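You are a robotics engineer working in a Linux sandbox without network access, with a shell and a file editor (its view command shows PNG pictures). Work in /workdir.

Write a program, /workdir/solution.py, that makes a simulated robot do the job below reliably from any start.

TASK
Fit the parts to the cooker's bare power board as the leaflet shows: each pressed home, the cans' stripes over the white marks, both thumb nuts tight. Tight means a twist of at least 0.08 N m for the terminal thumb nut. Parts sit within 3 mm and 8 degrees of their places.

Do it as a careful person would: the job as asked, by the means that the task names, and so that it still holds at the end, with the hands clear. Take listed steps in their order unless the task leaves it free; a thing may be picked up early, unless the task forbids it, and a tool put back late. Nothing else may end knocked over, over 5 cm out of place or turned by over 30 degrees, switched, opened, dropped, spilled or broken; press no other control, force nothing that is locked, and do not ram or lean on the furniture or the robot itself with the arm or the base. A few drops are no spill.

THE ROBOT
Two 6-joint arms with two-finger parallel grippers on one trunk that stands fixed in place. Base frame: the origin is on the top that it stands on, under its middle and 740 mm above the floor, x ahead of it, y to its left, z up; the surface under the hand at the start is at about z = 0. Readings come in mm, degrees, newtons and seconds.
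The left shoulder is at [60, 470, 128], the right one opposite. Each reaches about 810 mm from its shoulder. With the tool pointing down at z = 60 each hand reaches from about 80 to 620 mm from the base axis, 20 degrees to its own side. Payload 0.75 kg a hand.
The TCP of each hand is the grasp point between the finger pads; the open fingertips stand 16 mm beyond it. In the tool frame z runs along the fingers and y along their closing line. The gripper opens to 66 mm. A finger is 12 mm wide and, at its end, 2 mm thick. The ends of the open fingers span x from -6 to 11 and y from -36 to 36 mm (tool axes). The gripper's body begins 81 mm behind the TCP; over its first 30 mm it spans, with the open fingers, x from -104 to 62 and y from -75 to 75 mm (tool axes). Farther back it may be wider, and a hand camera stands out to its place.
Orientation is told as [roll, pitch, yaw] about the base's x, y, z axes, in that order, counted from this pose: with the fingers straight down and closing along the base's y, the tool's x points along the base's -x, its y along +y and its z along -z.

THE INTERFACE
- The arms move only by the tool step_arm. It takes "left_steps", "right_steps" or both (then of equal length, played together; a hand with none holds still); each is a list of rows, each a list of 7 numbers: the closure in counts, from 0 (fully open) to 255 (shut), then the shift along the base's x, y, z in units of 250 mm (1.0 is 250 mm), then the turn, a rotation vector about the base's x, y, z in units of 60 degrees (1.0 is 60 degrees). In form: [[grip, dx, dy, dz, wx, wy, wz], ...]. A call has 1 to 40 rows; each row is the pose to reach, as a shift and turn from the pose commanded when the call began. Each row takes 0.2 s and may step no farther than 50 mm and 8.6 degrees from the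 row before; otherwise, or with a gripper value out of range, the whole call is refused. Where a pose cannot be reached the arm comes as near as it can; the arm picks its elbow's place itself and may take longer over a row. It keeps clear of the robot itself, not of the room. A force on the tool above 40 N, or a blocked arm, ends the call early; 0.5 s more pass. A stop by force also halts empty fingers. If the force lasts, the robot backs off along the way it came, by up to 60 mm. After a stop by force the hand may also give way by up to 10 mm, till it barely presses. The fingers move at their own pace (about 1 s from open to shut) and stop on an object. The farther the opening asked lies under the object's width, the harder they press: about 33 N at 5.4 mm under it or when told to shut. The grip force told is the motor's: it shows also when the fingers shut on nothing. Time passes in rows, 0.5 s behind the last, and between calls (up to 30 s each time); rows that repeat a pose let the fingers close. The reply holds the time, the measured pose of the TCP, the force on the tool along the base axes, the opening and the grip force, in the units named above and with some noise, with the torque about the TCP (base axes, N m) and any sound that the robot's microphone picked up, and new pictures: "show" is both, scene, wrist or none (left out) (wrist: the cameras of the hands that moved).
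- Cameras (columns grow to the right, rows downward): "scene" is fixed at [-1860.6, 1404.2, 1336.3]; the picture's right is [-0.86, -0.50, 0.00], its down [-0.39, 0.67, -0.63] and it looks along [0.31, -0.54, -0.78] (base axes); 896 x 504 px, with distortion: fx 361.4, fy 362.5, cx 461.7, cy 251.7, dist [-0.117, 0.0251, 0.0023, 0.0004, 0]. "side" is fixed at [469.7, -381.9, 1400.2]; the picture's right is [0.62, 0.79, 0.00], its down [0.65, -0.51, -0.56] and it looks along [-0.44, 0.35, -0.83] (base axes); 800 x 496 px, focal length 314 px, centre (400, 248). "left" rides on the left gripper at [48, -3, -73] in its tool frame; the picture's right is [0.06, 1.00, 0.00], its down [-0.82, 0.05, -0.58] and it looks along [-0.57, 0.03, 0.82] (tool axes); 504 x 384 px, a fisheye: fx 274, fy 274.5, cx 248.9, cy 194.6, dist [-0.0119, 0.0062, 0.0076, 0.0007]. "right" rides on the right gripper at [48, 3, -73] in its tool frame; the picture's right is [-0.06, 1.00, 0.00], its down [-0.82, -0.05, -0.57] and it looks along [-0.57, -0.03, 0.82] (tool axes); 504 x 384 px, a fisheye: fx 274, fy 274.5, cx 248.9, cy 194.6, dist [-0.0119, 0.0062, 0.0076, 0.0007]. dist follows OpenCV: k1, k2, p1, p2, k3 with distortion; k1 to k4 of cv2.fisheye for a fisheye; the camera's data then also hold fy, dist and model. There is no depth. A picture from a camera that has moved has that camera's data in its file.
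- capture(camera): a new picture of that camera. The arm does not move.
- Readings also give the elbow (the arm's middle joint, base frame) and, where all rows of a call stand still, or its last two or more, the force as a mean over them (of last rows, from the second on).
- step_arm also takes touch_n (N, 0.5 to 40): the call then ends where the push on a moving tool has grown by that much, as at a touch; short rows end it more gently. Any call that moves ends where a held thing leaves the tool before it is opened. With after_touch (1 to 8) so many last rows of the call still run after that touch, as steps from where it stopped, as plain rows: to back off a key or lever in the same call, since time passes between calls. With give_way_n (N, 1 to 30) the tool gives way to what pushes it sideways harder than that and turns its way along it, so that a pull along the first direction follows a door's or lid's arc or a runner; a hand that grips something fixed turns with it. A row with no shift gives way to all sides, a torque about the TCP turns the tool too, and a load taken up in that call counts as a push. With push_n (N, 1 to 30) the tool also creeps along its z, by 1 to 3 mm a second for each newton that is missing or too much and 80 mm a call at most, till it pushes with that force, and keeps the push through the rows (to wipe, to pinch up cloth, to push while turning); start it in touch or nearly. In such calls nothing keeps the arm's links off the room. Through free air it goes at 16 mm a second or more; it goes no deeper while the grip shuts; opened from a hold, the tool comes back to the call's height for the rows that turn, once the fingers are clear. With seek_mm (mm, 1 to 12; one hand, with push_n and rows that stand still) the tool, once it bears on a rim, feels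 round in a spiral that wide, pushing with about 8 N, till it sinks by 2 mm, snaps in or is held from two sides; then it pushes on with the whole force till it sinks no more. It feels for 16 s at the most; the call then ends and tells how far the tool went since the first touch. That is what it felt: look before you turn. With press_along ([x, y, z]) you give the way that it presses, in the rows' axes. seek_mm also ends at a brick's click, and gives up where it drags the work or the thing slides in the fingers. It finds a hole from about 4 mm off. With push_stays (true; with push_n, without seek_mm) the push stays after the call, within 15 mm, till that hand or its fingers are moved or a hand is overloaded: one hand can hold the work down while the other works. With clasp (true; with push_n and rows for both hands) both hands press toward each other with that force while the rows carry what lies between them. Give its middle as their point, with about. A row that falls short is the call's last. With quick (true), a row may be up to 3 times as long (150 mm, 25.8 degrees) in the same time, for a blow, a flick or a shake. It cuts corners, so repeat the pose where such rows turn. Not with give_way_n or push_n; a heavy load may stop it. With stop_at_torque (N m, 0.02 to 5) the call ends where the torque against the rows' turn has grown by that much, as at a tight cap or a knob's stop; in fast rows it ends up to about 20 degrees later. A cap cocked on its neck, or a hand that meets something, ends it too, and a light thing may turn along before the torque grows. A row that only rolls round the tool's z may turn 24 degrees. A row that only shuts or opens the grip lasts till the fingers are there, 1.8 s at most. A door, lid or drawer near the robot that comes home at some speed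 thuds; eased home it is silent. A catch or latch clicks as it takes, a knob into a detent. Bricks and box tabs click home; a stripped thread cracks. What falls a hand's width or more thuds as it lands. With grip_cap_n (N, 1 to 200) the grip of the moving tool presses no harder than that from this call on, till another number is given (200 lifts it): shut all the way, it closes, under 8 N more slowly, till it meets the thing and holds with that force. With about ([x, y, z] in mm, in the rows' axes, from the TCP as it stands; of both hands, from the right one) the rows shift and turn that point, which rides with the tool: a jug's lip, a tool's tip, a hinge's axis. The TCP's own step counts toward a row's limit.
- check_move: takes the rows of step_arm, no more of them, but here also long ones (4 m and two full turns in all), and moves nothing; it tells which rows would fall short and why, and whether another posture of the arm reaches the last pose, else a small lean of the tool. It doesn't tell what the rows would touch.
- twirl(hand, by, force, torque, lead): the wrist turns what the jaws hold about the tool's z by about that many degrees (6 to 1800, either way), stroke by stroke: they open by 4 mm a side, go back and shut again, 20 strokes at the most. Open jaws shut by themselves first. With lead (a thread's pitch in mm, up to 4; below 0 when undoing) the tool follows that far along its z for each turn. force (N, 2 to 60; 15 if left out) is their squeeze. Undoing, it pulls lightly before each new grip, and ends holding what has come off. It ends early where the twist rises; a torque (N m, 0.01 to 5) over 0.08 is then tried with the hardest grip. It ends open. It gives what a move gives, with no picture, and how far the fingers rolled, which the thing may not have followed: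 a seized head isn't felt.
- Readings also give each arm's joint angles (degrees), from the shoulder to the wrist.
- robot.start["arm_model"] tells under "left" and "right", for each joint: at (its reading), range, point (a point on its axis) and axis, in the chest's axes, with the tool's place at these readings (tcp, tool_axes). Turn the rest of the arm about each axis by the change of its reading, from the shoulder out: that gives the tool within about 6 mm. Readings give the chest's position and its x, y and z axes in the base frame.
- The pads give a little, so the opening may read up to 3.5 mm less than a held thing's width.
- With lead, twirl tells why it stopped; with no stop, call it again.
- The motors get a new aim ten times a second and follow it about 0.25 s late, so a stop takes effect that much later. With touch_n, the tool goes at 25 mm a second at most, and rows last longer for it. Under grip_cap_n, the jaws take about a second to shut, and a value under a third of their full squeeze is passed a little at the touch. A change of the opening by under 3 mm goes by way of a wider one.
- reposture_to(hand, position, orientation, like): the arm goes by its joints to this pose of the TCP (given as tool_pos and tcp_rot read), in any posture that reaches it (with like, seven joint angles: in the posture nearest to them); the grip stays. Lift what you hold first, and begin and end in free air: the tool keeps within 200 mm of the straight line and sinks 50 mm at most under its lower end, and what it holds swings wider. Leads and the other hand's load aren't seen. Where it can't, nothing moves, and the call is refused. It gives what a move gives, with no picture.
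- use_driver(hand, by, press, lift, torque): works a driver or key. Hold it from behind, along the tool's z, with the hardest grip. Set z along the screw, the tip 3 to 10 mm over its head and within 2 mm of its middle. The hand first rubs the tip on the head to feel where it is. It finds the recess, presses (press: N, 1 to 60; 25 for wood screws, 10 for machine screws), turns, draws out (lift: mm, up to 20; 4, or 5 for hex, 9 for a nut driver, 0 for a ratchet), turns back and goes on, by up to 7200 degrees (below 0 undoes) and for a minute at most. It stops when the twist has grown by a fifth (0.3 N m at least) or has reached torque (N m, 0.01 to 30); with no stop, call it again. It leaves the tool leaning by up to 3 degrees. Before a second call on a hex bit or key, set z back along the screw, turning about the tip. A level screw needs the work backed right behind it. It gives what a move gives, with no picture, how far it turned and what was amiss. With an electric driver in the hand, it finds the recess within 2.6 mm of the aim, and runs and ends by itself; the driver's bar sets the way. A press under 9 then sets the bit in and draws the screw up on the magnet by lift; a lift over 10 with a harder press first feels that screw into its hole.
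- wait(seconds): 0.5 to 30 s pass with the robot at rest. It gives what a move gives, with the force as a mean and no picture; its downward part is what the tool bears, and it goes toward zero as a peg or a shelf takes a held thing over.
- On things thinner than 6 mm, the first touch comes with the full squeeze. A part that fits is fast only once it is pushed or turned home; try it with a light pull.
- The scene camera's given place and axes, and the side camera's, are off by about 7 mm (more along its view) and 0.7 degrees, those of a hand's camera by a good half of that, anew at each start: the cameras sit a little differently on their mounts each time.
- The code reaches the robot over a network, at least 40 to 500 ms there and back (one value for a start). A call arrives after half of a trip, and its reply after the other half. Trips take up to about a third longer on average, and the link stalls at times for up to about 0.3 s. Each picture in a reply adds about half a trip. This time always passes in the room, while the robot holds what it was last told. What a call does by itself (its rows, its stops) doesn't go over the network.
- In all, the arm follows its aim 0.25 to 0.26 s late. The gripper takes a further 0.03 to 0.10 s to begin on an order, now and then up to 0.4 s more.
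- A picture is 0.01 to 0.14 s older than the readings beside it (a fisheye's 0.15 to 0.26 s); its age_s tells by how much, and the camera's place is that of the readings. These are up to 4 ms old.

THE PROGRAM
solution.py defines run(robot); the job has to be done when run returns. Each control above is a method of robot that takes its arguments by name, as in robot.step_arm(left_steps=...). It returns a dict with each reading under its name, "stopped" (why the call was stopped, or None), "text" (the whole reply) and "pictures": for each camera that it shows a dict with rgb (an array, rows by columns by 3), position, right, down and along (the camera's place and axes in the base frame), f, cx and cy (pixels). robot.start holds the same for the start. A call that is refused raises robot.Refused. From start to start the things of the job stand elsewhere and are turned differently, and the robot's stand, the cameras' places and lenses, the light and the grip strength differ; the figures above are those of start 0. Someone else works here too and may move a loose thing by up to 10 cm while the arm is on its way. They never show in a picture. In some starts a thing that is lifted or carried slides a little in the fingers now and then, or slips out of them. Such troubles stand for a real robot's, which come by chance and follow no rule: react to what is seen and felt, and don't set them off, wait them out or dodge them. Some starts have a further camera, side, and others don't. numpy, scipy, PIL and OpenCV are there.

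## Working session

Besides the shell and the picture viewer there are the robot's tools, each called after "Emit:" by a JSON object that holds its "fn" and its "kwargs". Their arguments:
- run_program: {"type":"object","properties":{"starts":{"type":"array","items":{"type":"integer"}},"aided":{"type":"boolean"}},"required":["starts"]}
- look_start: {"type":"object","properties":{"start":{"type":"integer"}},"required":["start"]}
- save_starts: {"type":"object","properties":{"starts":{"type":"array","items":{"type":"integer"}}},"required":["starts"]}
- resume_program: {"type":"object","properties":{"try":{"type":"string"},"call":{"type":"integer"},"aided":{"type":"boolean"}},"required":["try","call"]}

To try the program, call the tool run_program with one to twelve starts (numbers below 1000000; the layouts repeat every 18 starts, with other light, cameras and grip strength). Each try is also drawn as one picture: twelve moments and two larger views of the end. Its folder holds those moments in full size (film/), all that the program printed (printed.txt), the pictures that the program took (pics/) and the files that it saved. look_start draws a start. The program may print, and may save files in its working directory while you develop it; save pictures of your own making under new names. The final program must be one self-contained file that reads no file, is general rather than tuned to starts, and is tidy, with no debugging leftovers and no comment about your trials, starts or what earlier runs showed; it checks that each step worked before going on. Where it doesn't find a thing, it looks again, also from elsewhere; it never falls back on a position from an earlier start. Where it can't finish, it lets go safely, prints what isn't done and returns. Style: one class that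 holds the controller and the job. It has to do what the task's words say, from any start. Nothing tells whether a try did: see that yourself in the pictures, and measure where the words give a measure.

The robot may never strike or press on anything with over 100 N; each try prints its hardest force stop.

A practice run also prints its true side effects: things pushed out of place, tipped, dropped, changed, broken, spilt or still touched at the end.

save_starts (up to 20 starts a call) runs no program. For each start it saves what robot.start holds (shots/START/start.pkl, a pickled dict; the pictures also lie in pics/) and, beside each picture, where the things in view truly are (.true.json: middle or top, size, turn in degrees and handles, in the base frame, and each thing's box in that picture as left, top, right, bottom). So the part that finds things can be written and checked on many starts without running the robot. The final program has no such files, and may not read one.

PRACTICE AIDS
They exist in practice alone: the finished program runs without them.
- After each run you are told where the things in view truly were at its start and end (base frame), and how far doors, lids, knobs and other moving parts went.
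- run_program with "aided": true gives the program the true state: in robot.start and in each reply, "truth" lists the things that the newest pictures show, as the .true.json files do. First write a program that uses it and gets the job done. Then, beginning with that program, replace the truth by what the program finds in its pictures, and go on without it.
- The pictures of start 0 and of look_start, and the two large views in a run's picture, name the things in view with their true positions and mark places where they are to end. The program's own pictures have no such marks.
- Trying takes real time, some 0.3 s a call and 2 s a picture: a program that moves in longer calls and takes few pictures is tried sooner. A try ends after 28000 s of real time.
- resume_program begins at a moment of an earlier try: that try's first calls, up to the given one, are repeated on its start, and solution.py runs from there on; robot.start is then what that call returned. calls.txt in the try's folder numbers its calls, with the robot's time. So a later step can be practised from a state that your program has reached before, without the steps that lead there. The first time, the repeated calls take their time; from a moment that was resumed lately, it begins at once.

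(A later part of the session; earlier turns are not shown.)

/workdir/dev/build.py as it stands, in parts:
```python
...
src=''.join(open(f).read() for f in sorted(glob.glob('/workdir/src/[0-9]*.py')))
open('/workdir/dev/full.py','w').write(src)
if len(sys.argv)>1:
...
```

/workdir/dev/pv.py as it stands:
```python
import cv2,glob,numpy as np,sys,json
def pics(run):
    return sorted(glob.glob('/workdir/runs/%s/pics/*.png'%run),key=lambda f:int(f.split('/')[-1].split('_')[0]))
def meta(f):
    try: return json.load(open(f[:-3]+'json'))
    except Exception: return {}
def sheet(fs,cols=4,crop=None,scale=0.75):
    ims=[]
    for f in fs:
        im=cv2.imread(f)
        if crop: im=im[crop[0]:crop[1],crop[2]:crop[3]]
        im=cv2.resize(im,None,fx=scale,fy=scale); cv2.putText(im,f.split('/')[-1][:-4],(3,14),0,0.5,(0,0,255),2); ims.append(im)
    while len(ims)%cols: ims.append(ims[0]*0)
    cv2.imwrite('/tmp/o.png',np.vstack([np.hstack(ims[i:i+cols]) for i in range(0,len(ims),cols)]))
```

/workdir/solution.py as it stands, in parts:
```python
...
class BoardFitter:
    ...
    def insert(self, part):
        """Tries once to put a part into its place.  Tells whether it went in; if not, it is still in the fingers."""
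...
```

Emit:
{"fn": "run_program", "kwargs": {"starts": [119,122,123,124,127,128,130,132,133,134,136,144]}}

```text
start 119: the program ran to its end; ended at 2470 s after 1038 calls; force stops 1, the hardest at 40 N; side effects: none; picture: runs/038_start119/film.png
truly, at the start (base frame, mm): power transistor middle [178.0, -250.0, 29.0], turned -90.0 degrees; bridge rectifier middle [288.0, -190.0, 29.0], turned -90.0 degrees; finned heat sink middle [408.0, 215.0, 22.0], turned -162.0 degrees; black box capacitor middle [444.0, 23.0, 9.0], turned 63.0 degrees; blue box capacitor middle [157.0, 323.0, 7.0], turned 11.0 degrees; ring choke middle [389.0, -64.0, 19.0], turned -39.0 degrees; yellow box capacitor middle [377.0, -307.0, 19.0], turned -160.0 degrees; disc varistor middle [233.0, 225.0, 27.0], turned -90.0 degrees; small transformer middle [289.0, 296.0, 12.0], turned 11.0 degrees; blue can capacitor middle [211.0, 322.0, 6.0], turned -99.0 degrees; blue can capacitor middle [232.0, -282.0, 28.0], turned 100.0 degrees; spring clip middle [144.0, -35.0, 26.0], turned -90.0 degrees; spring clip middle [144.0, -85.0, 26.0], turned -90.0 degrees; terminal thumb nut middle [213.0, 165.0, 27.0], turned -180.0 degrees; terminal thumb nut middle [308.0, -252.0, 27.0], turned 134.0 degrees; ceramic fuse middle [143.0, 35.0, 25.0], turned -90.0 degrees
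truly, at the end (base frame, mm): black box capacitor middle [312.0, 30.0, 52.0], turned -90.0 degrees; blue box capacitor middle [276.0, 30.0, 51.0], turned 90.0 degrees; ring choke middle [294.0, 73.0, 56.0], turned -90.0 degrees; yellow box capacitor middle [244.0, 64.0, 50.0], turned 90.0 degrees; disc varistor middle [210.0, 14.0, 48.0], turned -90.0 degrees; brown can capacitor middle [242.0, 18.0, 51.0], turned -90.0 degrees; small transformer middle [248.0, -21.0, 47.0], turned 90.0 degrees; blue can capacitor middle [212.0, -23.0, 49.0], turned -90.0 degrees; blue can capacitor middle [212.0, -56.0, 49.0], turned -90.0 degrees; round buzzer middle [250.0, -58.0, 44.0], turned -90.0 degrees; terminal thumb nut middle [270.0, -101.0, 62.0], turned -34.0 degrees; terminal thumb nut middle [218.0, -101.0, 62.0], turned 87.0 degrees; ceramic fuse middle [210.0, 58.0, 49.0], turned -90.0 degrees; power board leaflet middle [566.0, -122.0, 133.0], turned -90.0 degrees; supply job board middle [463.0, 415.0, -169.0], turned -90.0 degrees; circuit board holder middle [262.0, -14.0, 38.0], turned -90.0 degrees
All parts are fitted.

start 122: the program ran to its end; ended at 2420 s after 964 calls; force stops 0; side effects: none; picture: runs/038_start122/film.png
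truly, at the start (base frame, mm): power transistor middle [128.0, -250.0, 29.0], turned -90.0 degrees; bridge rectifier middle [238.0, -190.0, 29.0], turned -90.0 degrees; finned heat sink middle [364.0, 54.0, 20.0], turned -39.0 degrees; black box capacitor middle [268.0, -366.0, 9.0], turned 125.0 degrees; blue box capacitor middle [388.0, -35.0, 7.0], turned -151.0 degrees; ring choke middle [409.0, -312.0, 7.0], turned -150.0 degrees; yellow box capacitor middle [187.0, -310.0, 19.0], turned 18.0 degrees; disc varistor middle [183.0, 225.0, 27.0], turned -90.0 degrees; brown can capacitor middle [270.0, -294.0, 24.0], turned -9.0 degrees; small transformer middle [203.0, 307.0, 12.0], turned -73.0 degrees; blue can capacitor middle [269.0, 310.0, 6.0], turned -31.0 degrees; blue can capacitor middle [371.0, -142.0, 6.0], turned -89.0 degrees; spring clip middle [94.0, -35.0, 26.0], turned -90.0 degrees; spring clip middle [94.0, -85.0, 26.0], turned -90.0 degrees; terminal thumb nut middle [279.0, 210.0, 27.0], turned 151.0 degrees; terminal thumb nut middle [299.0, -274.0, 27.0], turned 116.0 degrees
truly, at the end (base frame, mm): finned heat sink middle [259.0, -45.0, 51.0], turned -90.0 degrees; black box capacitor middle [263.0, 30.0, 52.0], turned -90.0 degrees; blue box capacitor middle [227.0, 31.0, 51.0], turned 90.0 degrees; ring choke middle [245.0, 72.0, 56.0], turned -90.0 degrees; yellow box capacitor middle [195.0, 64.0, 50.0], turned 90.0 degrees; disc varistor middle [161.0, 14.0, 48.0], turned 90.0 degrees; brown can capacitor middle [193.0, 18.0, 51.0], turned -90.0 degrees; small transformer middle [199.0, -21.0, 47.0], turned 90.0 degrees; blue can capacitor middle [162.0, -56.0, 49.0], turned -90.0 degrees; blue can capacitor middle [162.0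, -22.0, 49.0], turned -90.0 degrees; terminal thumb nut middle [168.0, -102.0, 62.0], turned 82.0 degrees; ceramic fuse middle [161.0, 58.0, 50.0], turned -90.0 degrees
All parts are fitted.

start 123: the program ran to its end; ended at 2310 s after 1008 calls; force stops 0; side effects: none; picture: runs/038_start123/film.png
truly, at the start (base frame, mm): power transistor middle [178.0, -250.0, 29.0], turned -90.0 degrees; bridge rectifier middle [288.0, -190.0, 29.0], turned -90.0 degrees; finned heat sink middle [105.0, 152.0, 20.0], turned 176.0 degrees; black box capacitor middle [422.0, 23.0, 9.0], turned -75.0 degrees; blue box capacitor middle [426.0, 68.0, 7.0], turned -177.0 degrees; ring choke middle [175.0, -337.0, 7.0], turned -42.0 degrees; yellow box capacitor middle [288.0, -359.0, 7.0], turned 164.0 degrees; disc varistor middle [233.0, 225.0, 27.0], turned -90.0 degrees; brown can capacitor middle [72.0, -255.0, 8.0], turned 124.0 degrees; small transformer middle [84.0, 236.0, 12.0], turned 57.0 degrees; blue can capacitor middle [428.0, 102.0, 6.0], turned -77.0 degrees; blue can capacitor middle [371.0, -296.0, 18.0], turned -42.0 degrees; round buzzer middle [342.0, 277.0, 21.0], turned 8.0 degrees; spring clip middle [144.0, -35.0, 26.0], turned -90.0 degrees; spring clip middle [144.0, -85.0, 26.0], turned -90.0 degrees; terminal thumb nut middle [241.0, 193.0, 27.0], turned -67.0 degrees
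truly, at the end (base frame, mm): power transistor middle [292.0, -23.0, 50.0], turned 90.0 degrees; finned heat sink middle [310.0, -45.0, 51.0], turned -90.0 degrees; black box capacitor middle [313.0, 29.0, 52.0], turned 90.0 degrees; blue box capacitor middle [277.0, 29.0, 51.0], turned -90.0 degrees; ring choke middle [295.0, 72.0, 56.0], turned -90.0 degrees; yellow box capacitor middle [245.0, 63.0, 50.0], turned 90.0 degrees; disc varistor middle [211.0, 13.0, 48.0], turned -90.0 degrees; brown can capacitor middle [243.0, 17.0, 51.0], turned -90.0 degrees; small transformer middle [249.0, -21.0, 47.0], turned 90.0 degrees; blue can capacitor middle [213.0, -24.0, 49.0], turned -90.0 degrees; blue can capacitor middle [213.0, -56.0, 49.0], turned -90.0 degrees; round buzzer middle [251.0, -58.0, 44.0], turned 90.0 degrees; terminal thumb nut middle [218.0, -102.0, 62.0], turned -22.0 degrees; ceramic fuse middle [211.0, 57.0, 49.0], turned -90.0 degrees; power board leaflet middle [578.0, -66.0, 133.0], turned -91.0 degrees; circuit board holder middle [263.0, -15.0, 38.0], turned -90.0 degrees
Setback: the right hand missed the blue can.
Setback: the right hand missed the choke.
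All parts are fitted.

start 124: the program ran to its end; ended at 2997 s after 1164 calls; force stops 0; side effects: none; picture: runs/038_start124/film.png
truly, at the start (base frame, mm): power transistor middle [228.0, -200.0, 29.0], turned -90.0 degrees; bridge rectifier middle [338.0, -140.0, 29.0], turned -90.0 degrees; finned heat sink middle [466.0, 163.0, 19.0], turned 56.0 degrees; black box capacitor middle [321.0, -301.0, 9.0], turned -14.0 degrees; blue box capacitor middle [145.0, 257.0, 7.0], turned -94.0 degrees; ring choke middle [487.0, 68.0, 7.0], turned 81.0 degrees; yellow box capacitor middle [429.0, 77.0, 19.0], turned 96.0 degrees; disc varistor middle [283.0, 275.0, 27.0], turned -90.0 degrees; brown can capacitor middle [499.0, -227.0, 8.0], turned -157.0 degrees; small transformer middle [184.0, 360.0, 12.0], turned 20.0 degrees; blue can capacitor middle [443.0, -80.0, 18.0], turned 40.0 degrees; blue can capacitor middle [406.0, -245.0, 19.0], turned -28.0 degrees; round buzzer middle [253.0, 351.0, 7.0], turned 52.0 degrees; spring clip middle [194.0, 15.0, 26.0], turned -90.0 degrees; spring clip middle [194.0, -35.0, 26.0], turned -90.0 degrees; terminal thumb nut middle [315.0, 221.0, 27.0], turned -76.0 degrees
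truly, at the end (base frame, mm): finned heat sink middle [359.0, 5.0, 51.0], turned -90.0 degrees; black box capacitor middle [362.0, 80.0, 52.0], turned 90.0 degrees; blue box capacitor middle [326.0, 80.0, 51.0], turned -90.0 degrees; ring choke middle [344.0, 122.0, 56.0], turned -90.0 degrees; yellow box capacitor middle [295.0, 112.0, 50.0], turned -90.0 degrees; disc varistor middle [260.0, 63.0, 48.0], turned 90.0 degrees; brown can capacitor middle [292.0, 67.0, 51.0], turned -90.0 degrees; small transformer middle [298.0, 29.0, 47.0], turned 90.0 degrees; blue can capacitor middle [262.0, -6.0, 49.0], turned -90.0 degrees; blue can capacitor middle [262.0, 27.0, 49.0], turned -90.0 degrees; round buzzer middle [300.0, -9.0, 44.0], turned 90.0 degrees; spring clip middle [343.0, -13.0, 60.0], turned 90.0 degrees; terminal thumb nut middle [268.0, -52.0, 62.0], turned 175.0 degrees; ceramic fuse middle [261.0, 107.0, 49.0], turned 90.0 degrees; circuit board holder middle [312.0, 35.0, 38.0], turned -90.0 degrees; circuit job board middle [308.0, 35.0, 16.0], turned -90.0 degrees
Setback: the right hand missed the blue can.
All parts are fitted.

start 127: the program ran to its end; ended at 2799 s after 1095 calls; force stops 0; side effects: none; picture: runs/038_start127/film.png
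truly, at the start (base frame, mm): power transistor middle [128.0, -200.0, 29.0], turned -90.0 degrees; bridge rectifier middle [238.0, -140.0, 29.0], turned -90.0 degrees; finned heat sink middle [51.0, 334.0, 16.0], turned -143.0 degrees; black box capacitor middle [360.0, -265.0, 13.0], turned 88.0 degrees; blue box capacitor middle [326.0, 172.0, 19.0], turned -155.0 degrees; yellow box capacitor middle [400.0, -34.0, 7.0], turned -122.0 degrees; disc varistor middle [183.0, 275.0, 27.0], turned -90.0 degrees; blue can capacitor middle [155.0, 318.0, 18.0], turned -176.0 degrees; blue can capacitor middle [320.0, -255.0, 18.0], turned 151.0 degrees; round buzzer middle [395.0, 162.0, 7.0], turned -98.0 degrees; terminal thumb nut middle [288.0, 227.0, 27.0], turned -13.0 degrees; terminal thumb nut middle [164.0, -200.0, 27.0], turned 63.0 degrees; power board leaflet middle [523.0, 91.0, 133.0], turned -90.0 degrees; circuit board holder middle [213.0, 35.0, 38.0], turned -90.0 degrees; circuit job board middle [208.0, 35.0, 16.0], turned -90.0 degrees
truly, at the end (base frame, mm): finned heat sink middle [260.0, 5.0, 51.0], turned -90.0 degrees; black box capacitor middle [263.0, 80.0, 52.0], turned -90.0 degrees; blue box capacitor middle [227.0, 80.0, 51.0], turned 90.0 degrees; ring choke middle [245.0, 122.0, 56.0], turned -90.0 degrees; yellow box capacitor middle [195.0, 113.0, 50.0], turned 90.0 degrees; disc varistor middle [161.0, 63.0, 48.0], turned 90.0 degrees; brown can capacitor middle [193.0, 68.0, 51.0], turned -90.0 degrees; small transformer middle [199.0, 29.0, 47.0], turned 90.0 degrees; blue can capacitor middle [163.0, -6.0, 49.0], turned -90.0 degrees; blue can capacitor middle [163.0, 27.0, 49.0], turned -90.0 degrees; terminal thumb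 nut middle [169.0, -52.0, 62.0], turned -57.0 degrees; ceramic fuse middle [161.0, 107.0, 49.0], turned -90.0 degrees; power board leaflet middle [523.0, 91.0, 133.0], turned -90.0 degrees; circuit board holder middle [213.0, 35.0, 38.0], turned -90.0 degrees
All parts are fitted.

start 128: the program ran to its end; ended at 2692 s after 1142 calls; force stops 0; side effects: none; picture: runs/038_start128/film.png
truly, at the start (base frame, mm): power transistor middle [178.0, -200.0, 29.0], turned -90.0 degrees; bridge rectifier middle [288.0, -140.0, 29.0], turned -90.0 degrees; finned heat sink middle [432.0, 129.0, 22.0], turned -69.0 degrees; black box capacitor middle [299.0, -306.0, 9.0], turned -175.0 degrees; blue box capacitor middle [134.0, 234.0, 19.0], turned 90.0 degrees; ring choke middle [392.0, 28.0, 19.0], turned -120.0 degrees; yellow box capacitor middle [392.0, -157.0, 19.0], turned -155.0 degrees; disc varistor middle [233.0, 275.0, 27.0], turned -90.0 degrees; brown can capacitor middle [242.0, -290.0, 8.0], turned -72.0 degrees; blue can capacitor middle [108.0, 164.0, 6.0], turned -4.0 degrees; blue can capacitor middle [111.0, -265.0, 6.0], turned -164.0 degrees; round buzzer middle [164.0, 353.0, 7.0], turned 117.0 degrees; spring clip middle [144.0, 15.0, 26.0], turned -90.0 degrees; spring clip middle [144.0, -35.0, 26.0], turned -90.0 degrees; terminal thumb nut middle [219.0, 242.0, 27.0], turned -8.0 degrees; terminal thumb nut middle [301.0, -221.0, 27.0], turned 159.0 degrees
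truly, at the end (base frame, mm): finned heat sink middle [309.0, 4.0, 51.0], turned -90.0 degrees; black box capacitor middle [313.0, 79.0, 53.0], turned 90.0 degrees; blue box capacitor middle [277.0, 79.0, 51.0], turned -90.0 degrees; ring choke middle [294.0, 121.0, 56.0], turned -90.0 degrees; yellow box capacitor middle [245.0, 113.0, 50.0], turned 90.0 degrees; disc varistor middle [211.0, 62.0, 48.0], turned -90.0 degrees; brown can capacitor middle [243.0, 67.0, 51.0], turned -90.0 degrees; small transformer middle [248.0, 28.0, 47.0], turned -90.0 degrees; blue can capacitor middle [212.0, 26.0, 49.0], turned -90.0 degrees; blue can capacitor middle [212.0, -6.0, 49.0], turned -90.0 degrees; round buzzer middle [250.0, -9.0, 44.0], turned 90.0 degrees; terminal thumb nut middle [218.0, -52.0, 62.0], turned -132.0 degrees; terminal thumb nut middle [270.0, -53.0, 62.0], turned -21.0 degrees; ceramic fuse middle [211.0, 107.0, 49.0], turned 90.0 degrees; power board leaflet middle [555.0, 128.0, 133.0], turned -90.0 degrees; circuit board holder middle [262.0, 34.0, 38.0], turned -90.0 degrees
Setback: the right hand missed the blue can.
All parts are fitted.

start 130: the program ran to its end; ended at 2445 s after 1072 calls; force stops 0; side effects: none; picture: runs/038_start130/film.png
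truly, at the start (base frame, mm): bridge rectifier middle [238.0, -140.0, 29.0], turned -90.0 degrees; finned heat sink middle [37.0, 157.0, 15.0], turned -99.0 degrees; black box capacitor middle [375.0, -85.0, 18.0], turned -45.0 degrees; blue box capacitor middle [349.0, 87.0, 19.0], turned 144.0 degrees; ring choke middle [275.0, -292.0, 7.0], turned -180.0 degrees; disc varistor middle [183.0, 275.0, 27.0], turned -90.0 degrees; brown can capacitor middle [379.0, -50.0, 8.0], turned 145.0 degrees; small transformer middle [381.0, 109.0, 8.0], turned 77.0 degrees; blue can capacitor middle [249.0, 418.0, 6.0], turned -79.0 degrees; blue can capacitor middle [362.0, 1.0, 6.0], turned 91.0 degrees; round buzzer middle [152.0, 171.0, 19.0], turned -178.0 degrees; terminal thumb nut middle [288.0, 205.0, 27.0], turned 83.0 degrees; terminal thumb nut middle [300.0, -169.0, 27.0], turned 54.0 degrees; power board leaflet middle [506.0, 109.0, 133.0], turned -91.0 degrees; circuit board holder middle [213.0, 35.0, 38.0], turned -90.0 degrees; circuit job board middle [208.0, 35.0, 16.0], turned -90.0 degrees
truly, at the end (base frame, mm): finned heat sink middle [259.0, 5.0, 51.0], turned -90.0 degrees; black box capacitor middle [263.0, 80.0, 52.0], turned 90.0 degrees; blue box capacitor middle [227.0, 79.0, 51.0], turned 90.0 degrees; ring choke middle [245.0, 122.0, 56.0], turned -90.0 degrees; yellow box capacitor middle [195.0, 113.0, 50.0], turned 90.0 degrees; disc varistor middle [161.0, 63.0, 48.0], turned -90.0 degrees; brown can capacitor middle [193.0, 67.0, 51.0], turned -90.0 degrees; small transformer middle [198.0, 29.0, 47.0], turned 90.0 degrees; blue can capacitor middle [162.0, 27.0, 49.0], turned -90.0 degrees; blue can capacitor middle [162.0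, -6.0, 49.0], turned -90.0 degrees; round buzzer middle [200.0, -8.0, 44.0], turned 90.0 degrees; terminal thumb nut middle [220.0, -52.0, 62.0], turned -85.0 degrees; terminal thumb nut middle [168.0, -52.0, 62.0], turned -98.0 degrees; ceramic fuse middle [161.0, 107.0, 49.0], turned -90.0 degrees; power board leaflet middle [506.0, 109.0, 133.0], turned -91.0 degrees; circuit board holder middle [212.0, 35.0, 38.0], turned -90.0 degrees
All parts are fitted.

start 132: the program ran to its end; ended at 2465 s after 1098 calls; force stops 0; side effects: none; picture: runs/038_start132/film.png
truly, at the start (base frame, mm): power transistor middle [178.0, -250.0, 29.0], turned -90.0 degrees; bridge rectifier middle [288.0, -190.0, 29.0], turned -90.0 degrees; finned heat sink middle [417.0, 46.0, 23.0], turned -131.0 degrees; black box capacitor middle [375.0, -358.0, 9.0], turned 9.0 degrees; blue box capacitor middle [409.0, 215.0, 15.0], turned -98.0 degrees; ring choke middle [136.0, -270.0, 19.0], turned -92.0 degrees; yellow box capacitor middle [174.0, -333.0, 12.0], turned 66.0 degrees; disc varistor middle [233.0, 225.0, 27.0], turned -90.0 degrees; brown can capacitor middle [306.0, -359.0, 8.0], turned 149.0 degrees; small transformer middle [215.0, 308.0, 10.0], turned -28.0 degrees; blue can capacitor middle [144.0, 154.0, 20.0], turned -101.0 degrees; blue can capacitor middle [397.0, -208.0, 18.0], turned -171.0 degrees; round buzzer middle [267.0, 307.0, 7.0], turned 117.0 degrees; spring clip middle [144.0, -35.0, 26.0], turned -90.0 degrees; spring clip middle [144.0, -85.0, 26.0], turned -90.0 degrees; terminal thumb nut middle [279.0, 241.0, 27.0], turned -46.0 degrees
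truly, at the end (base frame, mm): bridge rectifier middle [292.0, -63.0, 50.0], turned -90.0 degrees; finned heat sink middle [310.0, -45.0, 51.0], turned -91.0 degrees; black box capacitor middle [313.0, 30.0, 52.0], turned -90.0 degrees; blue box capacitor middle [277.0, 30.0, 51.0], turned 90.0 degrees; ring choke middle [294.0, 72.0, 57.0], turned 90.0 degrees; yellow box capacitor middle [245.0, 64.0, 50.0], turned 90.0 degrees; disc varistor middle [211.0, 13.0, 48.0], turned 90.0 degrees; brown can capacitor middle [243.0, 18.0, 51.0], turned -90.0 degrees; small transformer middle [249.0, -21.0, 47.0], turned 90.0 degrees; blue can capacitor middle [213.0, -56.0, 49.0], turned -90.0 degrees; blue can capacitor middle [213.0, -23.0, 49.0], turned -90.0 degrees; spring clip middle [293.0, -63.0, 60.0], turned 89.0 degrees; terminal thumb nut middle [219.0, -102.0, 62.0], turned -153.0 degrees; ceramic fuse middle [211.0, 57.0, 49.0], turned -90.0 degrees; power board leaflet middle [551.0, -83.0, 133.0], turned -89.0 degrees
Setback: the left hand missed the blue can.
All parts are fitted.

start 133: the program ran to its end; ended at 2648 s after 1129 calls; force stops 0; side effects: none; picture: runs/038_start133/film.png
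truly, at the start (base frame, mm): power transistor middle [228.0, -200.0, 29.0], turned -90.0 degrees; bridge rectifier middle [338.0, -140.0, 29.0], turned -90.0 degrees; finned heat sink middle [462.0, 79.0, 17.0], turned -97.0 degrees; black box capacitor middle [287.0, -223.0, 31.0], turned -76.0 degrees; blue box capacitor middle [227.0, 359.0, 12.0], turned -127.0 degrees; ring choke middle [288.0, -291.0, 7.0], turned -10.0 degrees; yellow box capacitor middle [130.0, -156.0, 15.0], turned 168.0 degrees; disc varistor middle [283.0, 275.0, 27.0], turned -90.0 degrees; brown can capacitor middle [205.0, -319.0, 8.0], turned 81.0 degrees; small transformer middle [461.0, 308.0, 12.0], turned -109.0 degrees; blue can capacitor middle [474.0, 284.0, 6.0], turned -150.0 degrees; blue can capacitor middle [183.0, 208.0, 18.0], turned 92.0 degrees; round buzzer middle [205.0, 153.0, 21.0], turned 41.0 degrees; spring clip middle [194.0, 15.0, 26.0], turned -90.0 degrees; spring clip middle [194.0, -35.0, 26.0], turned -90.0 degrees; terminal thumb nut middle [376.0, 265.0, 27.0], turned -154.0 degrees
truly, at the end (base frame, mm): finned heat sink middle [359.0, 4.0, 51.0], turned -90.0 degrees; black box capacitor middle [362.0, 79.0, 52.0], turned -90.0 degrees; blue box capacitor middle [326.0, 79.0, 51.0], turned 90.0 degrees; ring choke middle [344.0, 122.0, 56.0], turned -90.0 degrees; yellow box capacitor middle [294.0, 113.0, 50.0], turned 90.0 degrees; disc varistor middle [260.0, 63.0, 48.0], turned 90.0 degrees; brown can capacitor middle [292.0, 67.0, 51.0], turned -90.0 degrees; small transformer middle [298.0, 29.0, 47.0], turned 90.0 degrees; blue can capacitor middle [262.0, 27.0, 49.0], turned -90.0 degrees; blue can capacitor middle [262.0, -7.0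, 49.0], turned -90.0 degrees; round buzzer middle [300.0, -8.0, 44.0], turned -90.0 degrees; terminal thumb nut middle [268.0, -52.0, 62.0], turned 129.0 degrees; terminal thumb nut middle [320.0, -53.0, 62.0], turned -20.0 degrees; ceramic fuse middle [260.0, 106.0, 49.0], turned 90.0 degrees; circuit board holder middle [312.0, 35.0, 38.0], turned -90.0 degrees; circuit job board middle [308.0, 35.0, 16.0], turned -90.0 degrees
All parts are fitted.

start 134: the program ran to its end; ended at 2836 s after 1110 calls; force stops 0; side effects: none; picture: runs/038_start134/film.png
truly, at the start (base frame, mm): power transistor middle [178.0, -200.0, 29.0], turned -90.0 degrees; bridge rectifier middle [288.0, -140.0, 29.0], turned -90.0 degrees; finned heat sink middle [121.0, 222.0, 21.0], turned 88.0 degrees; black box capacitor middle [427.0, 100.0, 17.0], turned -99.0 degrees; blue box capacitor middle [326.0, 324.0, 19.0], turned -169.0 degrees; ring choke middle [73.0, -344.0, 15.0], turned 137.0 degrees; yellow box capacitor middle [427.0, -175.0, 7.0], turned -80.0 degrees; disc varistor middle [233.0, 275.0, 27.0], turned -90.0 degrees; brown can capacitor middle [412.0, -6.0, 8.0], turned -144.0 degrees; small transformer middle [206.0, 375.0, 12.0], turned -59.0 degrees; blue can capacitor middle [183.0, 238.0, 28.0], turned -60.0 degrees; round buzzer middle [419.0, -105.0, 7.0], turned -175.0 degrees; spring clip middle [144.0, 15.0, 26.0], turned -90.0 degrees; spring clip middle [144.0, -35.0, 26.0], turned -90.0 degrees; terminal thumb nut middle [367.0, 219.0, 27.0], turned 180.0 degrees; terminal thumb nut middle [217.0, -223.0, 27.0], turned 159.0 degrees
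truly, at the end (base frame, mm): power transistor middle [291.0, 26.0, 50.0], turned -90.0 degrees; bridge rectifier middle [291.0, -14.0, 50.0], turned 90.0 degrees; finned heat sink middle [309.0, 4.0, 51.0], turned -90.0 degrees; black box capacitor middle [312.0, 79.0, 53.0], turned 90.0 degrees; blue box capacitor middle [276.0, 79.0, 51.0], turned -90.0 degrees; ring choke middle [294.0, 121.0, 56.0], turned 90.0 degrees; yellow box capacitor middle [244.0, 112.0, 50.0], turned 90.0 degrees; disc varistor middle [210.0, 62.0, 48.0], turned -90.0 degrees; brown can capacitor middle [242.0, 67.0, 51.0], turned -90.0 degrees; small transformer middle [248.0, 28.0, 47.0], turned -90.0 degrees; blue can capacitor middle [212.0, -6.0, 49.0], turned -90.0 degrees; blue can capacitor middle [212.0, 27.0, 49.0], turned -90.0 degrees; round buzzer middle [250.0, -10.0, 44.0], turned -90.0 degrees; spring clip middle [293.0, -14.0, 60.0], turned 89.0 degrees; spring clip middle [293.0, 26.0, 60.0], turned 90.0 degrees; terminal thumb nut middle [270.0, -53.0, 62.0], turned 138.0 degrees
All parts are fitted.

start 136: the program ran to its end; ended at 3503 s after 1556 calls; force stops 0; side effects: none; picture: runs/038_start136/film.png
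truly, at the start (base frame, mm): power transistor middle [178.0, -250.0, 29.0], turned -90.0 degrees; bridge rectifier middle [288.0, -190.0, 29.0], turned -90.0 degrees; finned heat sink middle [381.0, 189.0, 30.0], turned -20.0 degrees; black box capacitor middle [366.0, -327.0, 13.0], turned 1.0 degrees; blue box capacitor middle [295.0, 298.0, 11.0], turned -180.0 degrees; ring choke middle [131.0, -286.0, 19.0], turned -171.0 degrees; yellow box capacitor middle [219.0, -311.0, 19.0], turned -85.0 degrees; disc varistor middle [233.0, 225.0, 27.0], turned -90.0 degrees; brown can capacitor middle [265.0, -362.0, 8.0], turned -101.0 degrees; small transformer middle [412.0, 43.0, 12.0], turned -162.0 degrees; blue can capacitor middle [439.0, -85.0, 6.0], turned -38.0 degrees; spring clip middle [144.0, -35.0, 26.0], turned -90.0 degrees; spring clip middle [144.0, -85.0, 26.0], turned -90.0 degrees; terminal thumb nut middle [226.0, 190.0, 27.0], turned 41.0 degrees; terminal thumb nut middle [228.0, -272.0, 27.0], turned 162.0 degrees; ceramic fuse middle [143.0, 35.0, 25.0], turned -90.0 degrees
truly, at the end (base frame, mm): finned heat sink middle [305.0, -51.0, 51.0], turned -90.0 degrees; black box capacitor middle [308.0, 24.0, 53.0], turned -90.0 degrees; blue box capacitor middle [272.0, 25.0, 52.0], turned 90.0 degrees; ring choke middle [290.0, 67.0, 56.0], turned 90.0 degrees; yellow box capacitor middle [240.0, 58.0, 50.0], turned 90.0 degrees; disc varistor middle [206.0, 8.0, 48.0], turned 90.0 degrees; brown can capacitor middle [238.0, 13.0, 51.0], turned -90.0 degrees; small transformer middle [244.0, -26.0, 47.0], turned -90.0 degrees; blue can capacitor middle [208.0, -61.0, 49.0], turned -90.0 degrees; blue can capacitor middle [208.0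, -27.0, 49.0], turned -90.0 degrees; round buzzer middle [246.0, -64.0, 44.0], turned -90.0 degrees; terminal thumb nut middle [265.0, -107.0, 62.0], turned -9.0 degrees; terminal thumb nut middle [213.0, -107.0, 62.0], turned -100.0 degrees; ceramic fuse middle [206.0, 52.0, 49.0], turned -90.0 degrees; circuit board holder middle [258.0, -20.0, 38.0], turned -90.0 degrees
Setback: the buzzer sticks fast.
Setback: the buzzer sticks fast.
All parts are fitted.

start 144: the program ran to its end; ended at 2860 s after 1114 calls; force stops 0; side effects: none; picture: runs/038_start144/film.png
truly, at the start (base frame, mm): power transistor middle [178.0, -250.0, 29.0], turned -90.0 degrees; bridge rectifier middle [288.0, -190.0, 29.0], turned -90.0 degrees; finned heat sink middle [161.0, 297.0, 20.0], turned -141.0 degrees; black box capacitor middle [373.0, -355.0, 9.0], turned -104.0 degrees; blue box capacitor middle [120.0, 218.0, 19.0], turned -24.0 degrees; ring choke middle [282.0, -327.0, 13.0], turned 90.0 degrees; yellow box capacitor middle [130.0, -331.0, 13.0], turned 115.0 degrees; disc varistor middle [233.0, 225.0, 27.0], turned -90.0 degrees; brown can capacitor middle [444.0, 7.0, 8.0], turned 1.0 degrees; small transformer middle [104.0, 85.0, 12.0], turned -95.0 degrees; blue can capacitor middle [216.0, -149.0, 18.0], turned 112.0 degrees; blue can capacitor middle [230.0, -338.0, 6.0], turned -101.0 degrees; round buzzer middle [437.0, -121.0, 7.0], turned -75.0 degrees; spring clip middle [144.0, -35.0, 26.0], turned -90.0 degrees; spring clip middle [144.0, -85.0, 26.0], turned -90.0 degrees; terminal thumb nut middle [225.0, 191.0, 27.0], turned -56.0 degrees
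truly, at the end (base frame, mm): finned heat sink middle [310.0, -45.0, 51.0], turned -90.0 degrees; black box capacitor middle [313.0, 30.0, 52.0], turned 90.0 degrees; blue box capacitor middle [277.0, 30.0, 51.0], turned 90.0 degrees; ring choke middle [295.0, 72.0, 56.0], turned -90.0 degrees; yellow box capacitor middle [245.0, 63.0, 50.0], turned -90.0 degrees; disc varistor middle [211.0, 13.0, 48.0], turned -90.0 degrees; brown can capacitor middle [243.0, 17.0, 51.0], turned -90.0 degrees; small transformer middle [249.0, -21.0, 47.0], turned 90.0 degrees; blue can capacitor middle [213.0, -56.0, 49.0], turned -90.0 degrees; blue can capacitor middle [213.0, -23.0, 49.0], turned -90.0 degrees; round buzzer middle [251.0, -58.0, 44.0], turned 90.0 degrees; terminal thumb nut middle [219.0, -102.0, 62.0], turned -120.0 degrees; terminal thumb nut middle [271.0, -102.0, 62.0], turned 44.0 degrees; ceramic fuse middle [211.0, 57.0, 49.0], turned -90.0 degrees; circuit board holder middle [263.0, -15.0, 38.0], turned -90.0 degrees
Setback: the right hand missed the yellow box.
All parts are fitted.
```

```bash
cd /workdir; cmp solution.py /tmp/final_037.py && cmp solution.py runs/038_start119/solution.py && echo same; ls runs/038_start119 runs/038_start119/film; for s in 119 122 123 124 127 128 130 132 133 134 136 144; do echo "$s: $(cat runs/038_start$s/printed.txt | tr '\n' ' ')"; done; cd dev; cat > /tmp/end.py <<'E'
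import sys; sys.path.insert(0,'/workdir/dev')
from pv import *
fs=[]
for s in (119,122,123,124,127,128,130,132,133,134,136,144):
    fs.append((s,pics('038_start%d'%s)[-2:]))
for k in range(2):
    ims=[]
    for s,pair in fs[6*k:6*k+6]:
        for f in pair:
            im=cv2.imread(f); cv2.putText(im,'%d %s'%(s,f.split('/')[-1][:-4]),(3,16),0,0.6,(0,0,255),2); ims.append(im)
    cv2.imwrite('/tmp/end%d.png'%k,np.vstack([np.hstack(ims[i:i+4]) for i in range(0,12,4)]))
E
python3 /tmp/end.py
```

```text
same
runs/038_start119:
calls.txt
film
film.png
pics
printed.txt
solution.py

runs/038_start119/film:
00_0s.png
01_50s.png
02_118s.png
03_226s.png
04_359s.png
05_554s.png
06_843s.png
07_1042s.png
08_1286s.png
09_1589s.png
10_2065s.png
11_2470s.png
119: All parts are fitted. 
122: All parts are fitted. 
123: Setback: the right hand missed the blue can. Setback: the right hand missed the choke. All parts are fitted. 
124: Setback: the right hand missed the blue can. All parts are fitted. 
127: All parts are fitted. 
128: Setback: the right hand missed the blue can. All parts are fitted. 
130: All parts are fitted. 
132: Setback: the left hand missed the blue can. All parts are fitted. 
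133: All parts are fitted. 
134: All parts are fitted. 
136: Setback: the buzzer sticks fast. Setback: the buzzer sticks fast. All parts are fitted. 
144: Setback: the right hand missed the yellow box. All parts are fitted. 
```

View /tmp/end0.png

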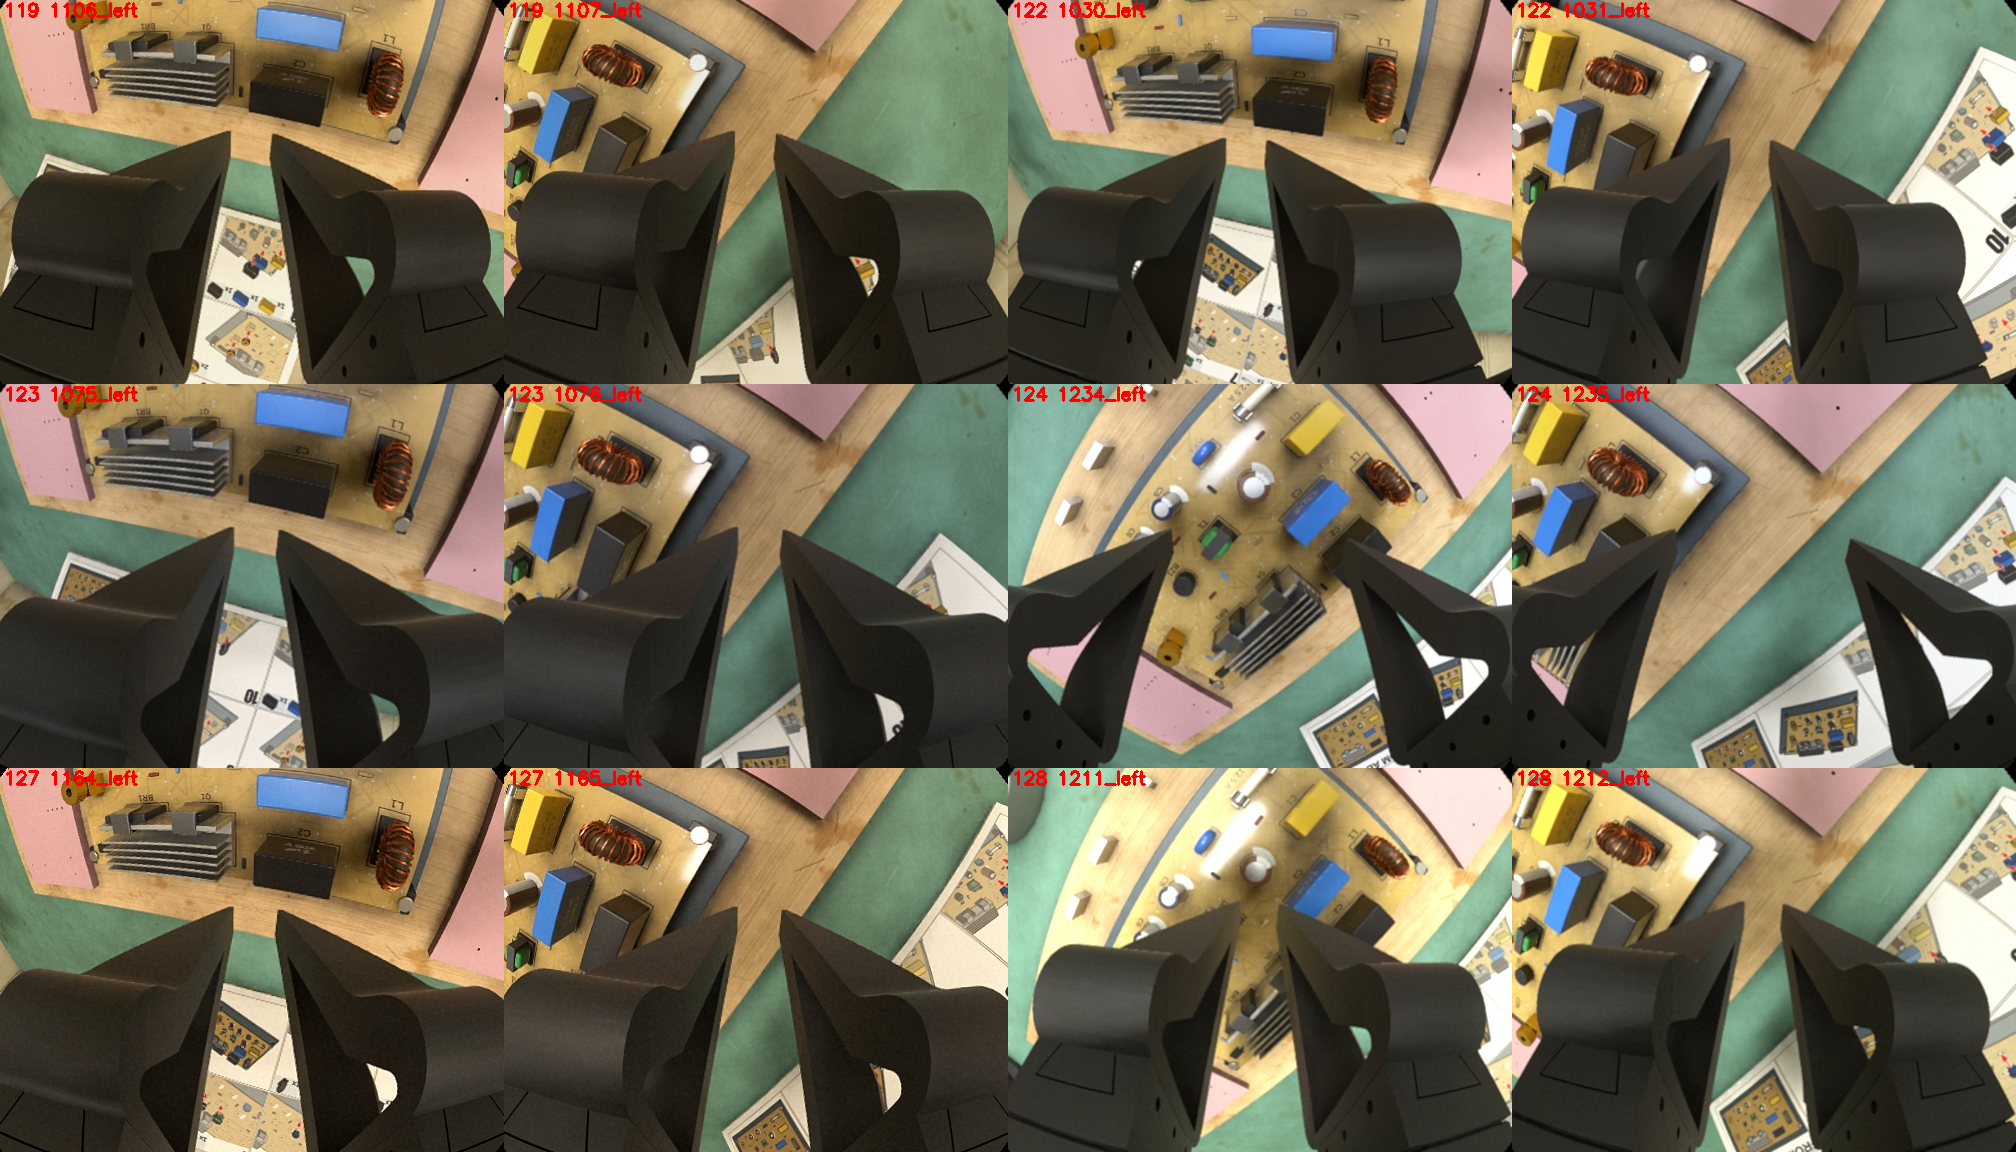

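View /tmp/end1.png

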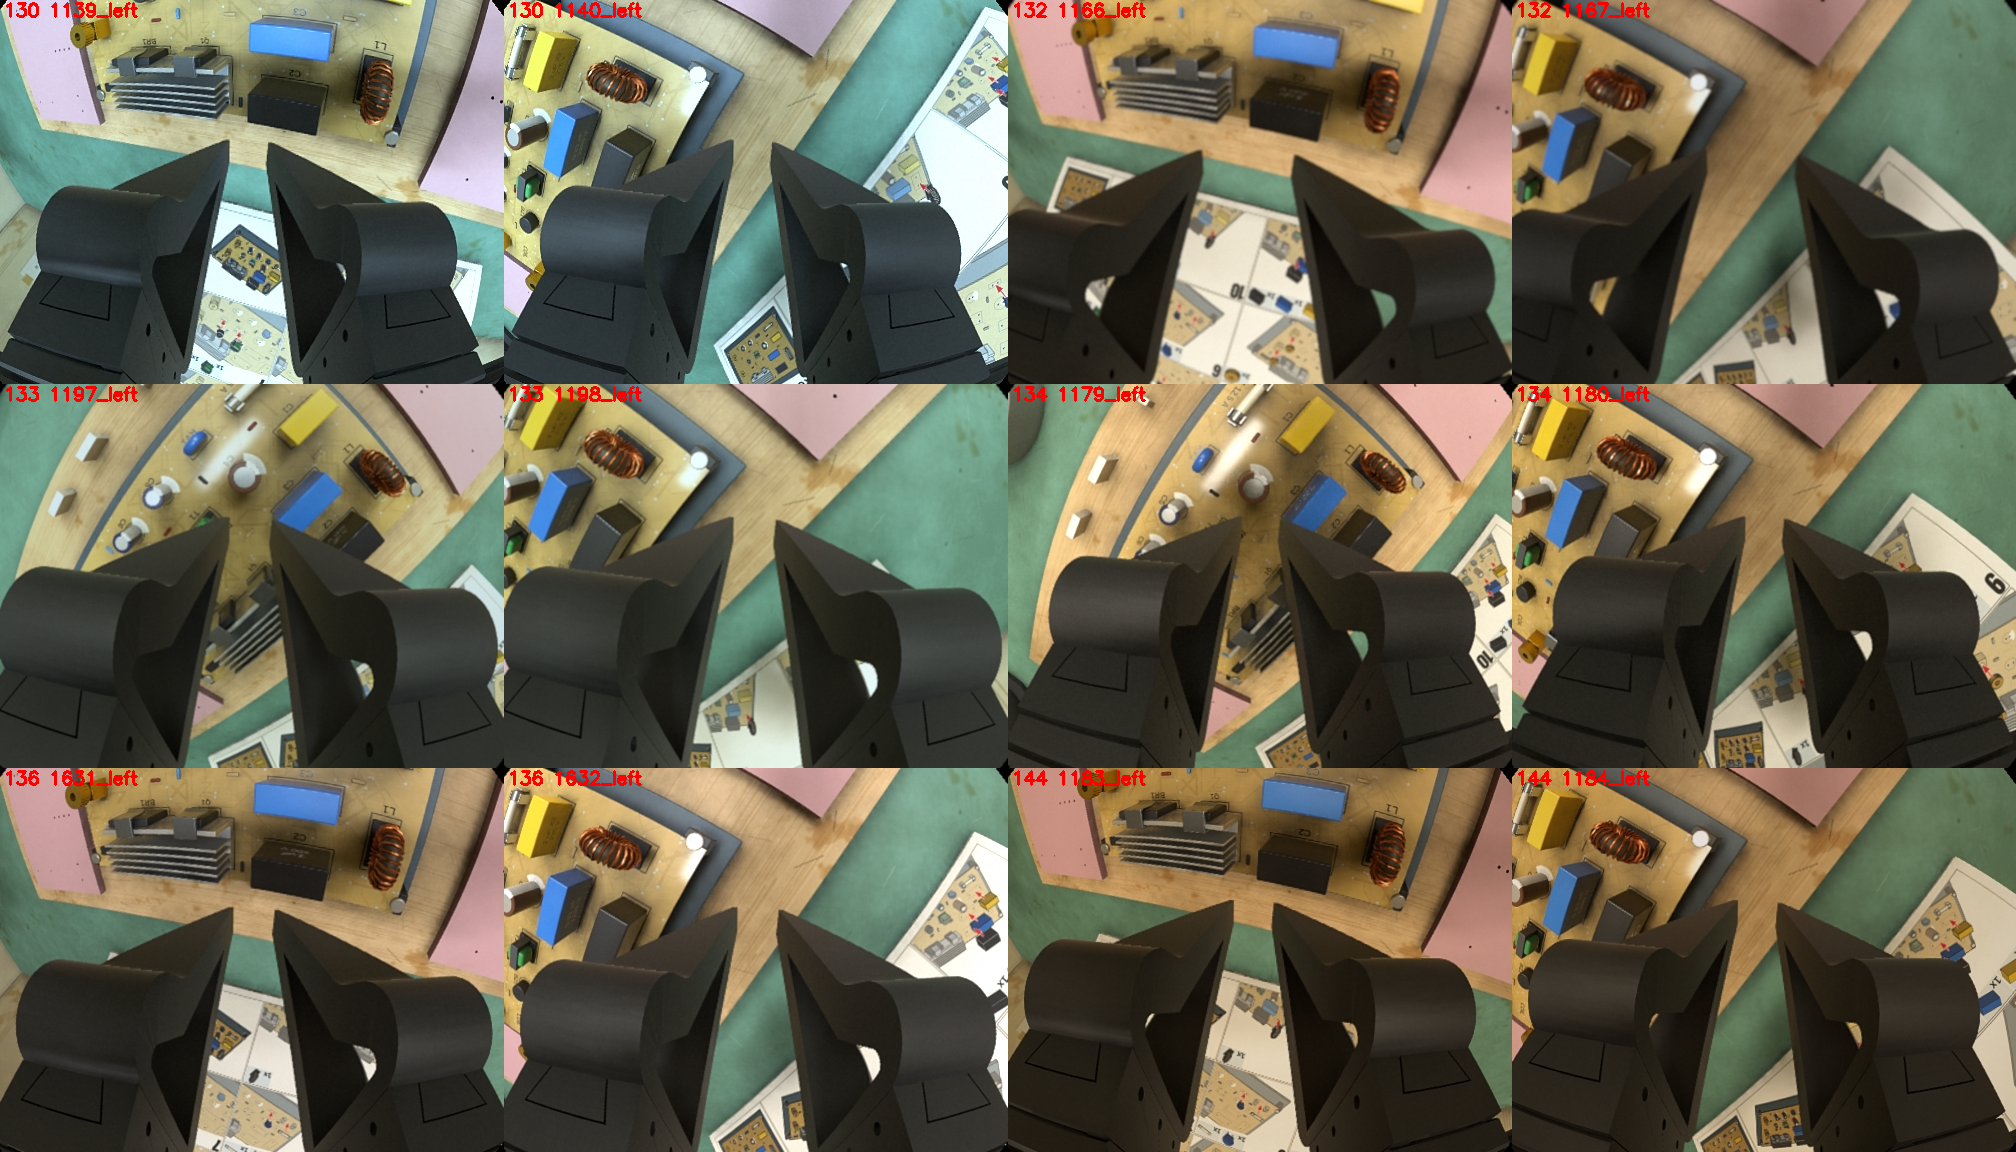

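Emit:
{"fn": "save_starts", "kwargs": {"starts": [119,122,123,124,127,128,130,132,133,134,136,144]}}

```text
shots/119: start.pkl, pics/000_scene.true.json, pics/000_right.true.json, pics/000_left.true.json, pics/000_side.true.json
shots/122: start.pkl, pics/000_scene.true.json, pics/000_right.true.json, pics/000_left.true.json, pics/000_side.true.json
shots/123: start.pkl, pics/000_scene.true.json, pics/000_right.true.json, pics/000_left.true.json, pics/000_side.true.json
shots/124: start.pkl, pics/000_scene.true.json, pics/000_right.true.json, pics/000_left.true.json, pics/000_side.true.json
shots/127: start.pkl, pics/000_scene.true.json, pics/000_right.true.json, pics/000_left.true.json, pics/000_side.true.json
shots/128: start.pkl, pics/000_scene.true.json, pics/000_right.true.json, pics/000_left.true.json, pics/000_side.true.json
shots/130: start.pkl, pics/000_scene.true.json, pics/000_right.true.json, pics/000_left.true.json, pics/000_side.true.json
shots/132: start.pkl, pics/000_scene.true.json, pics/000_right.true.json, pics/000_left.true.json, pics/000_side.true.json
shots/133: start.pkl, pics/000_scene.true.json, pics/000_right.true.json, pics/000_left.true.json, pics/000_side.true.json
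shots/134: start.pkl, pics/000_scene.true.json, pics/000_right.true.json, pics/000_left.true.json, pics/000_side.true.json
shots/136: start.pkl, pics/000_scene.true.json, pics/000_right.true.json, pics/000_left.true.json, pics/000_side.true.json
shots/144: start.pkl, pics/000_scene.true.json, pics/000_right.true.json, pics/000_left.true.json, pics/000_side.true.json
```

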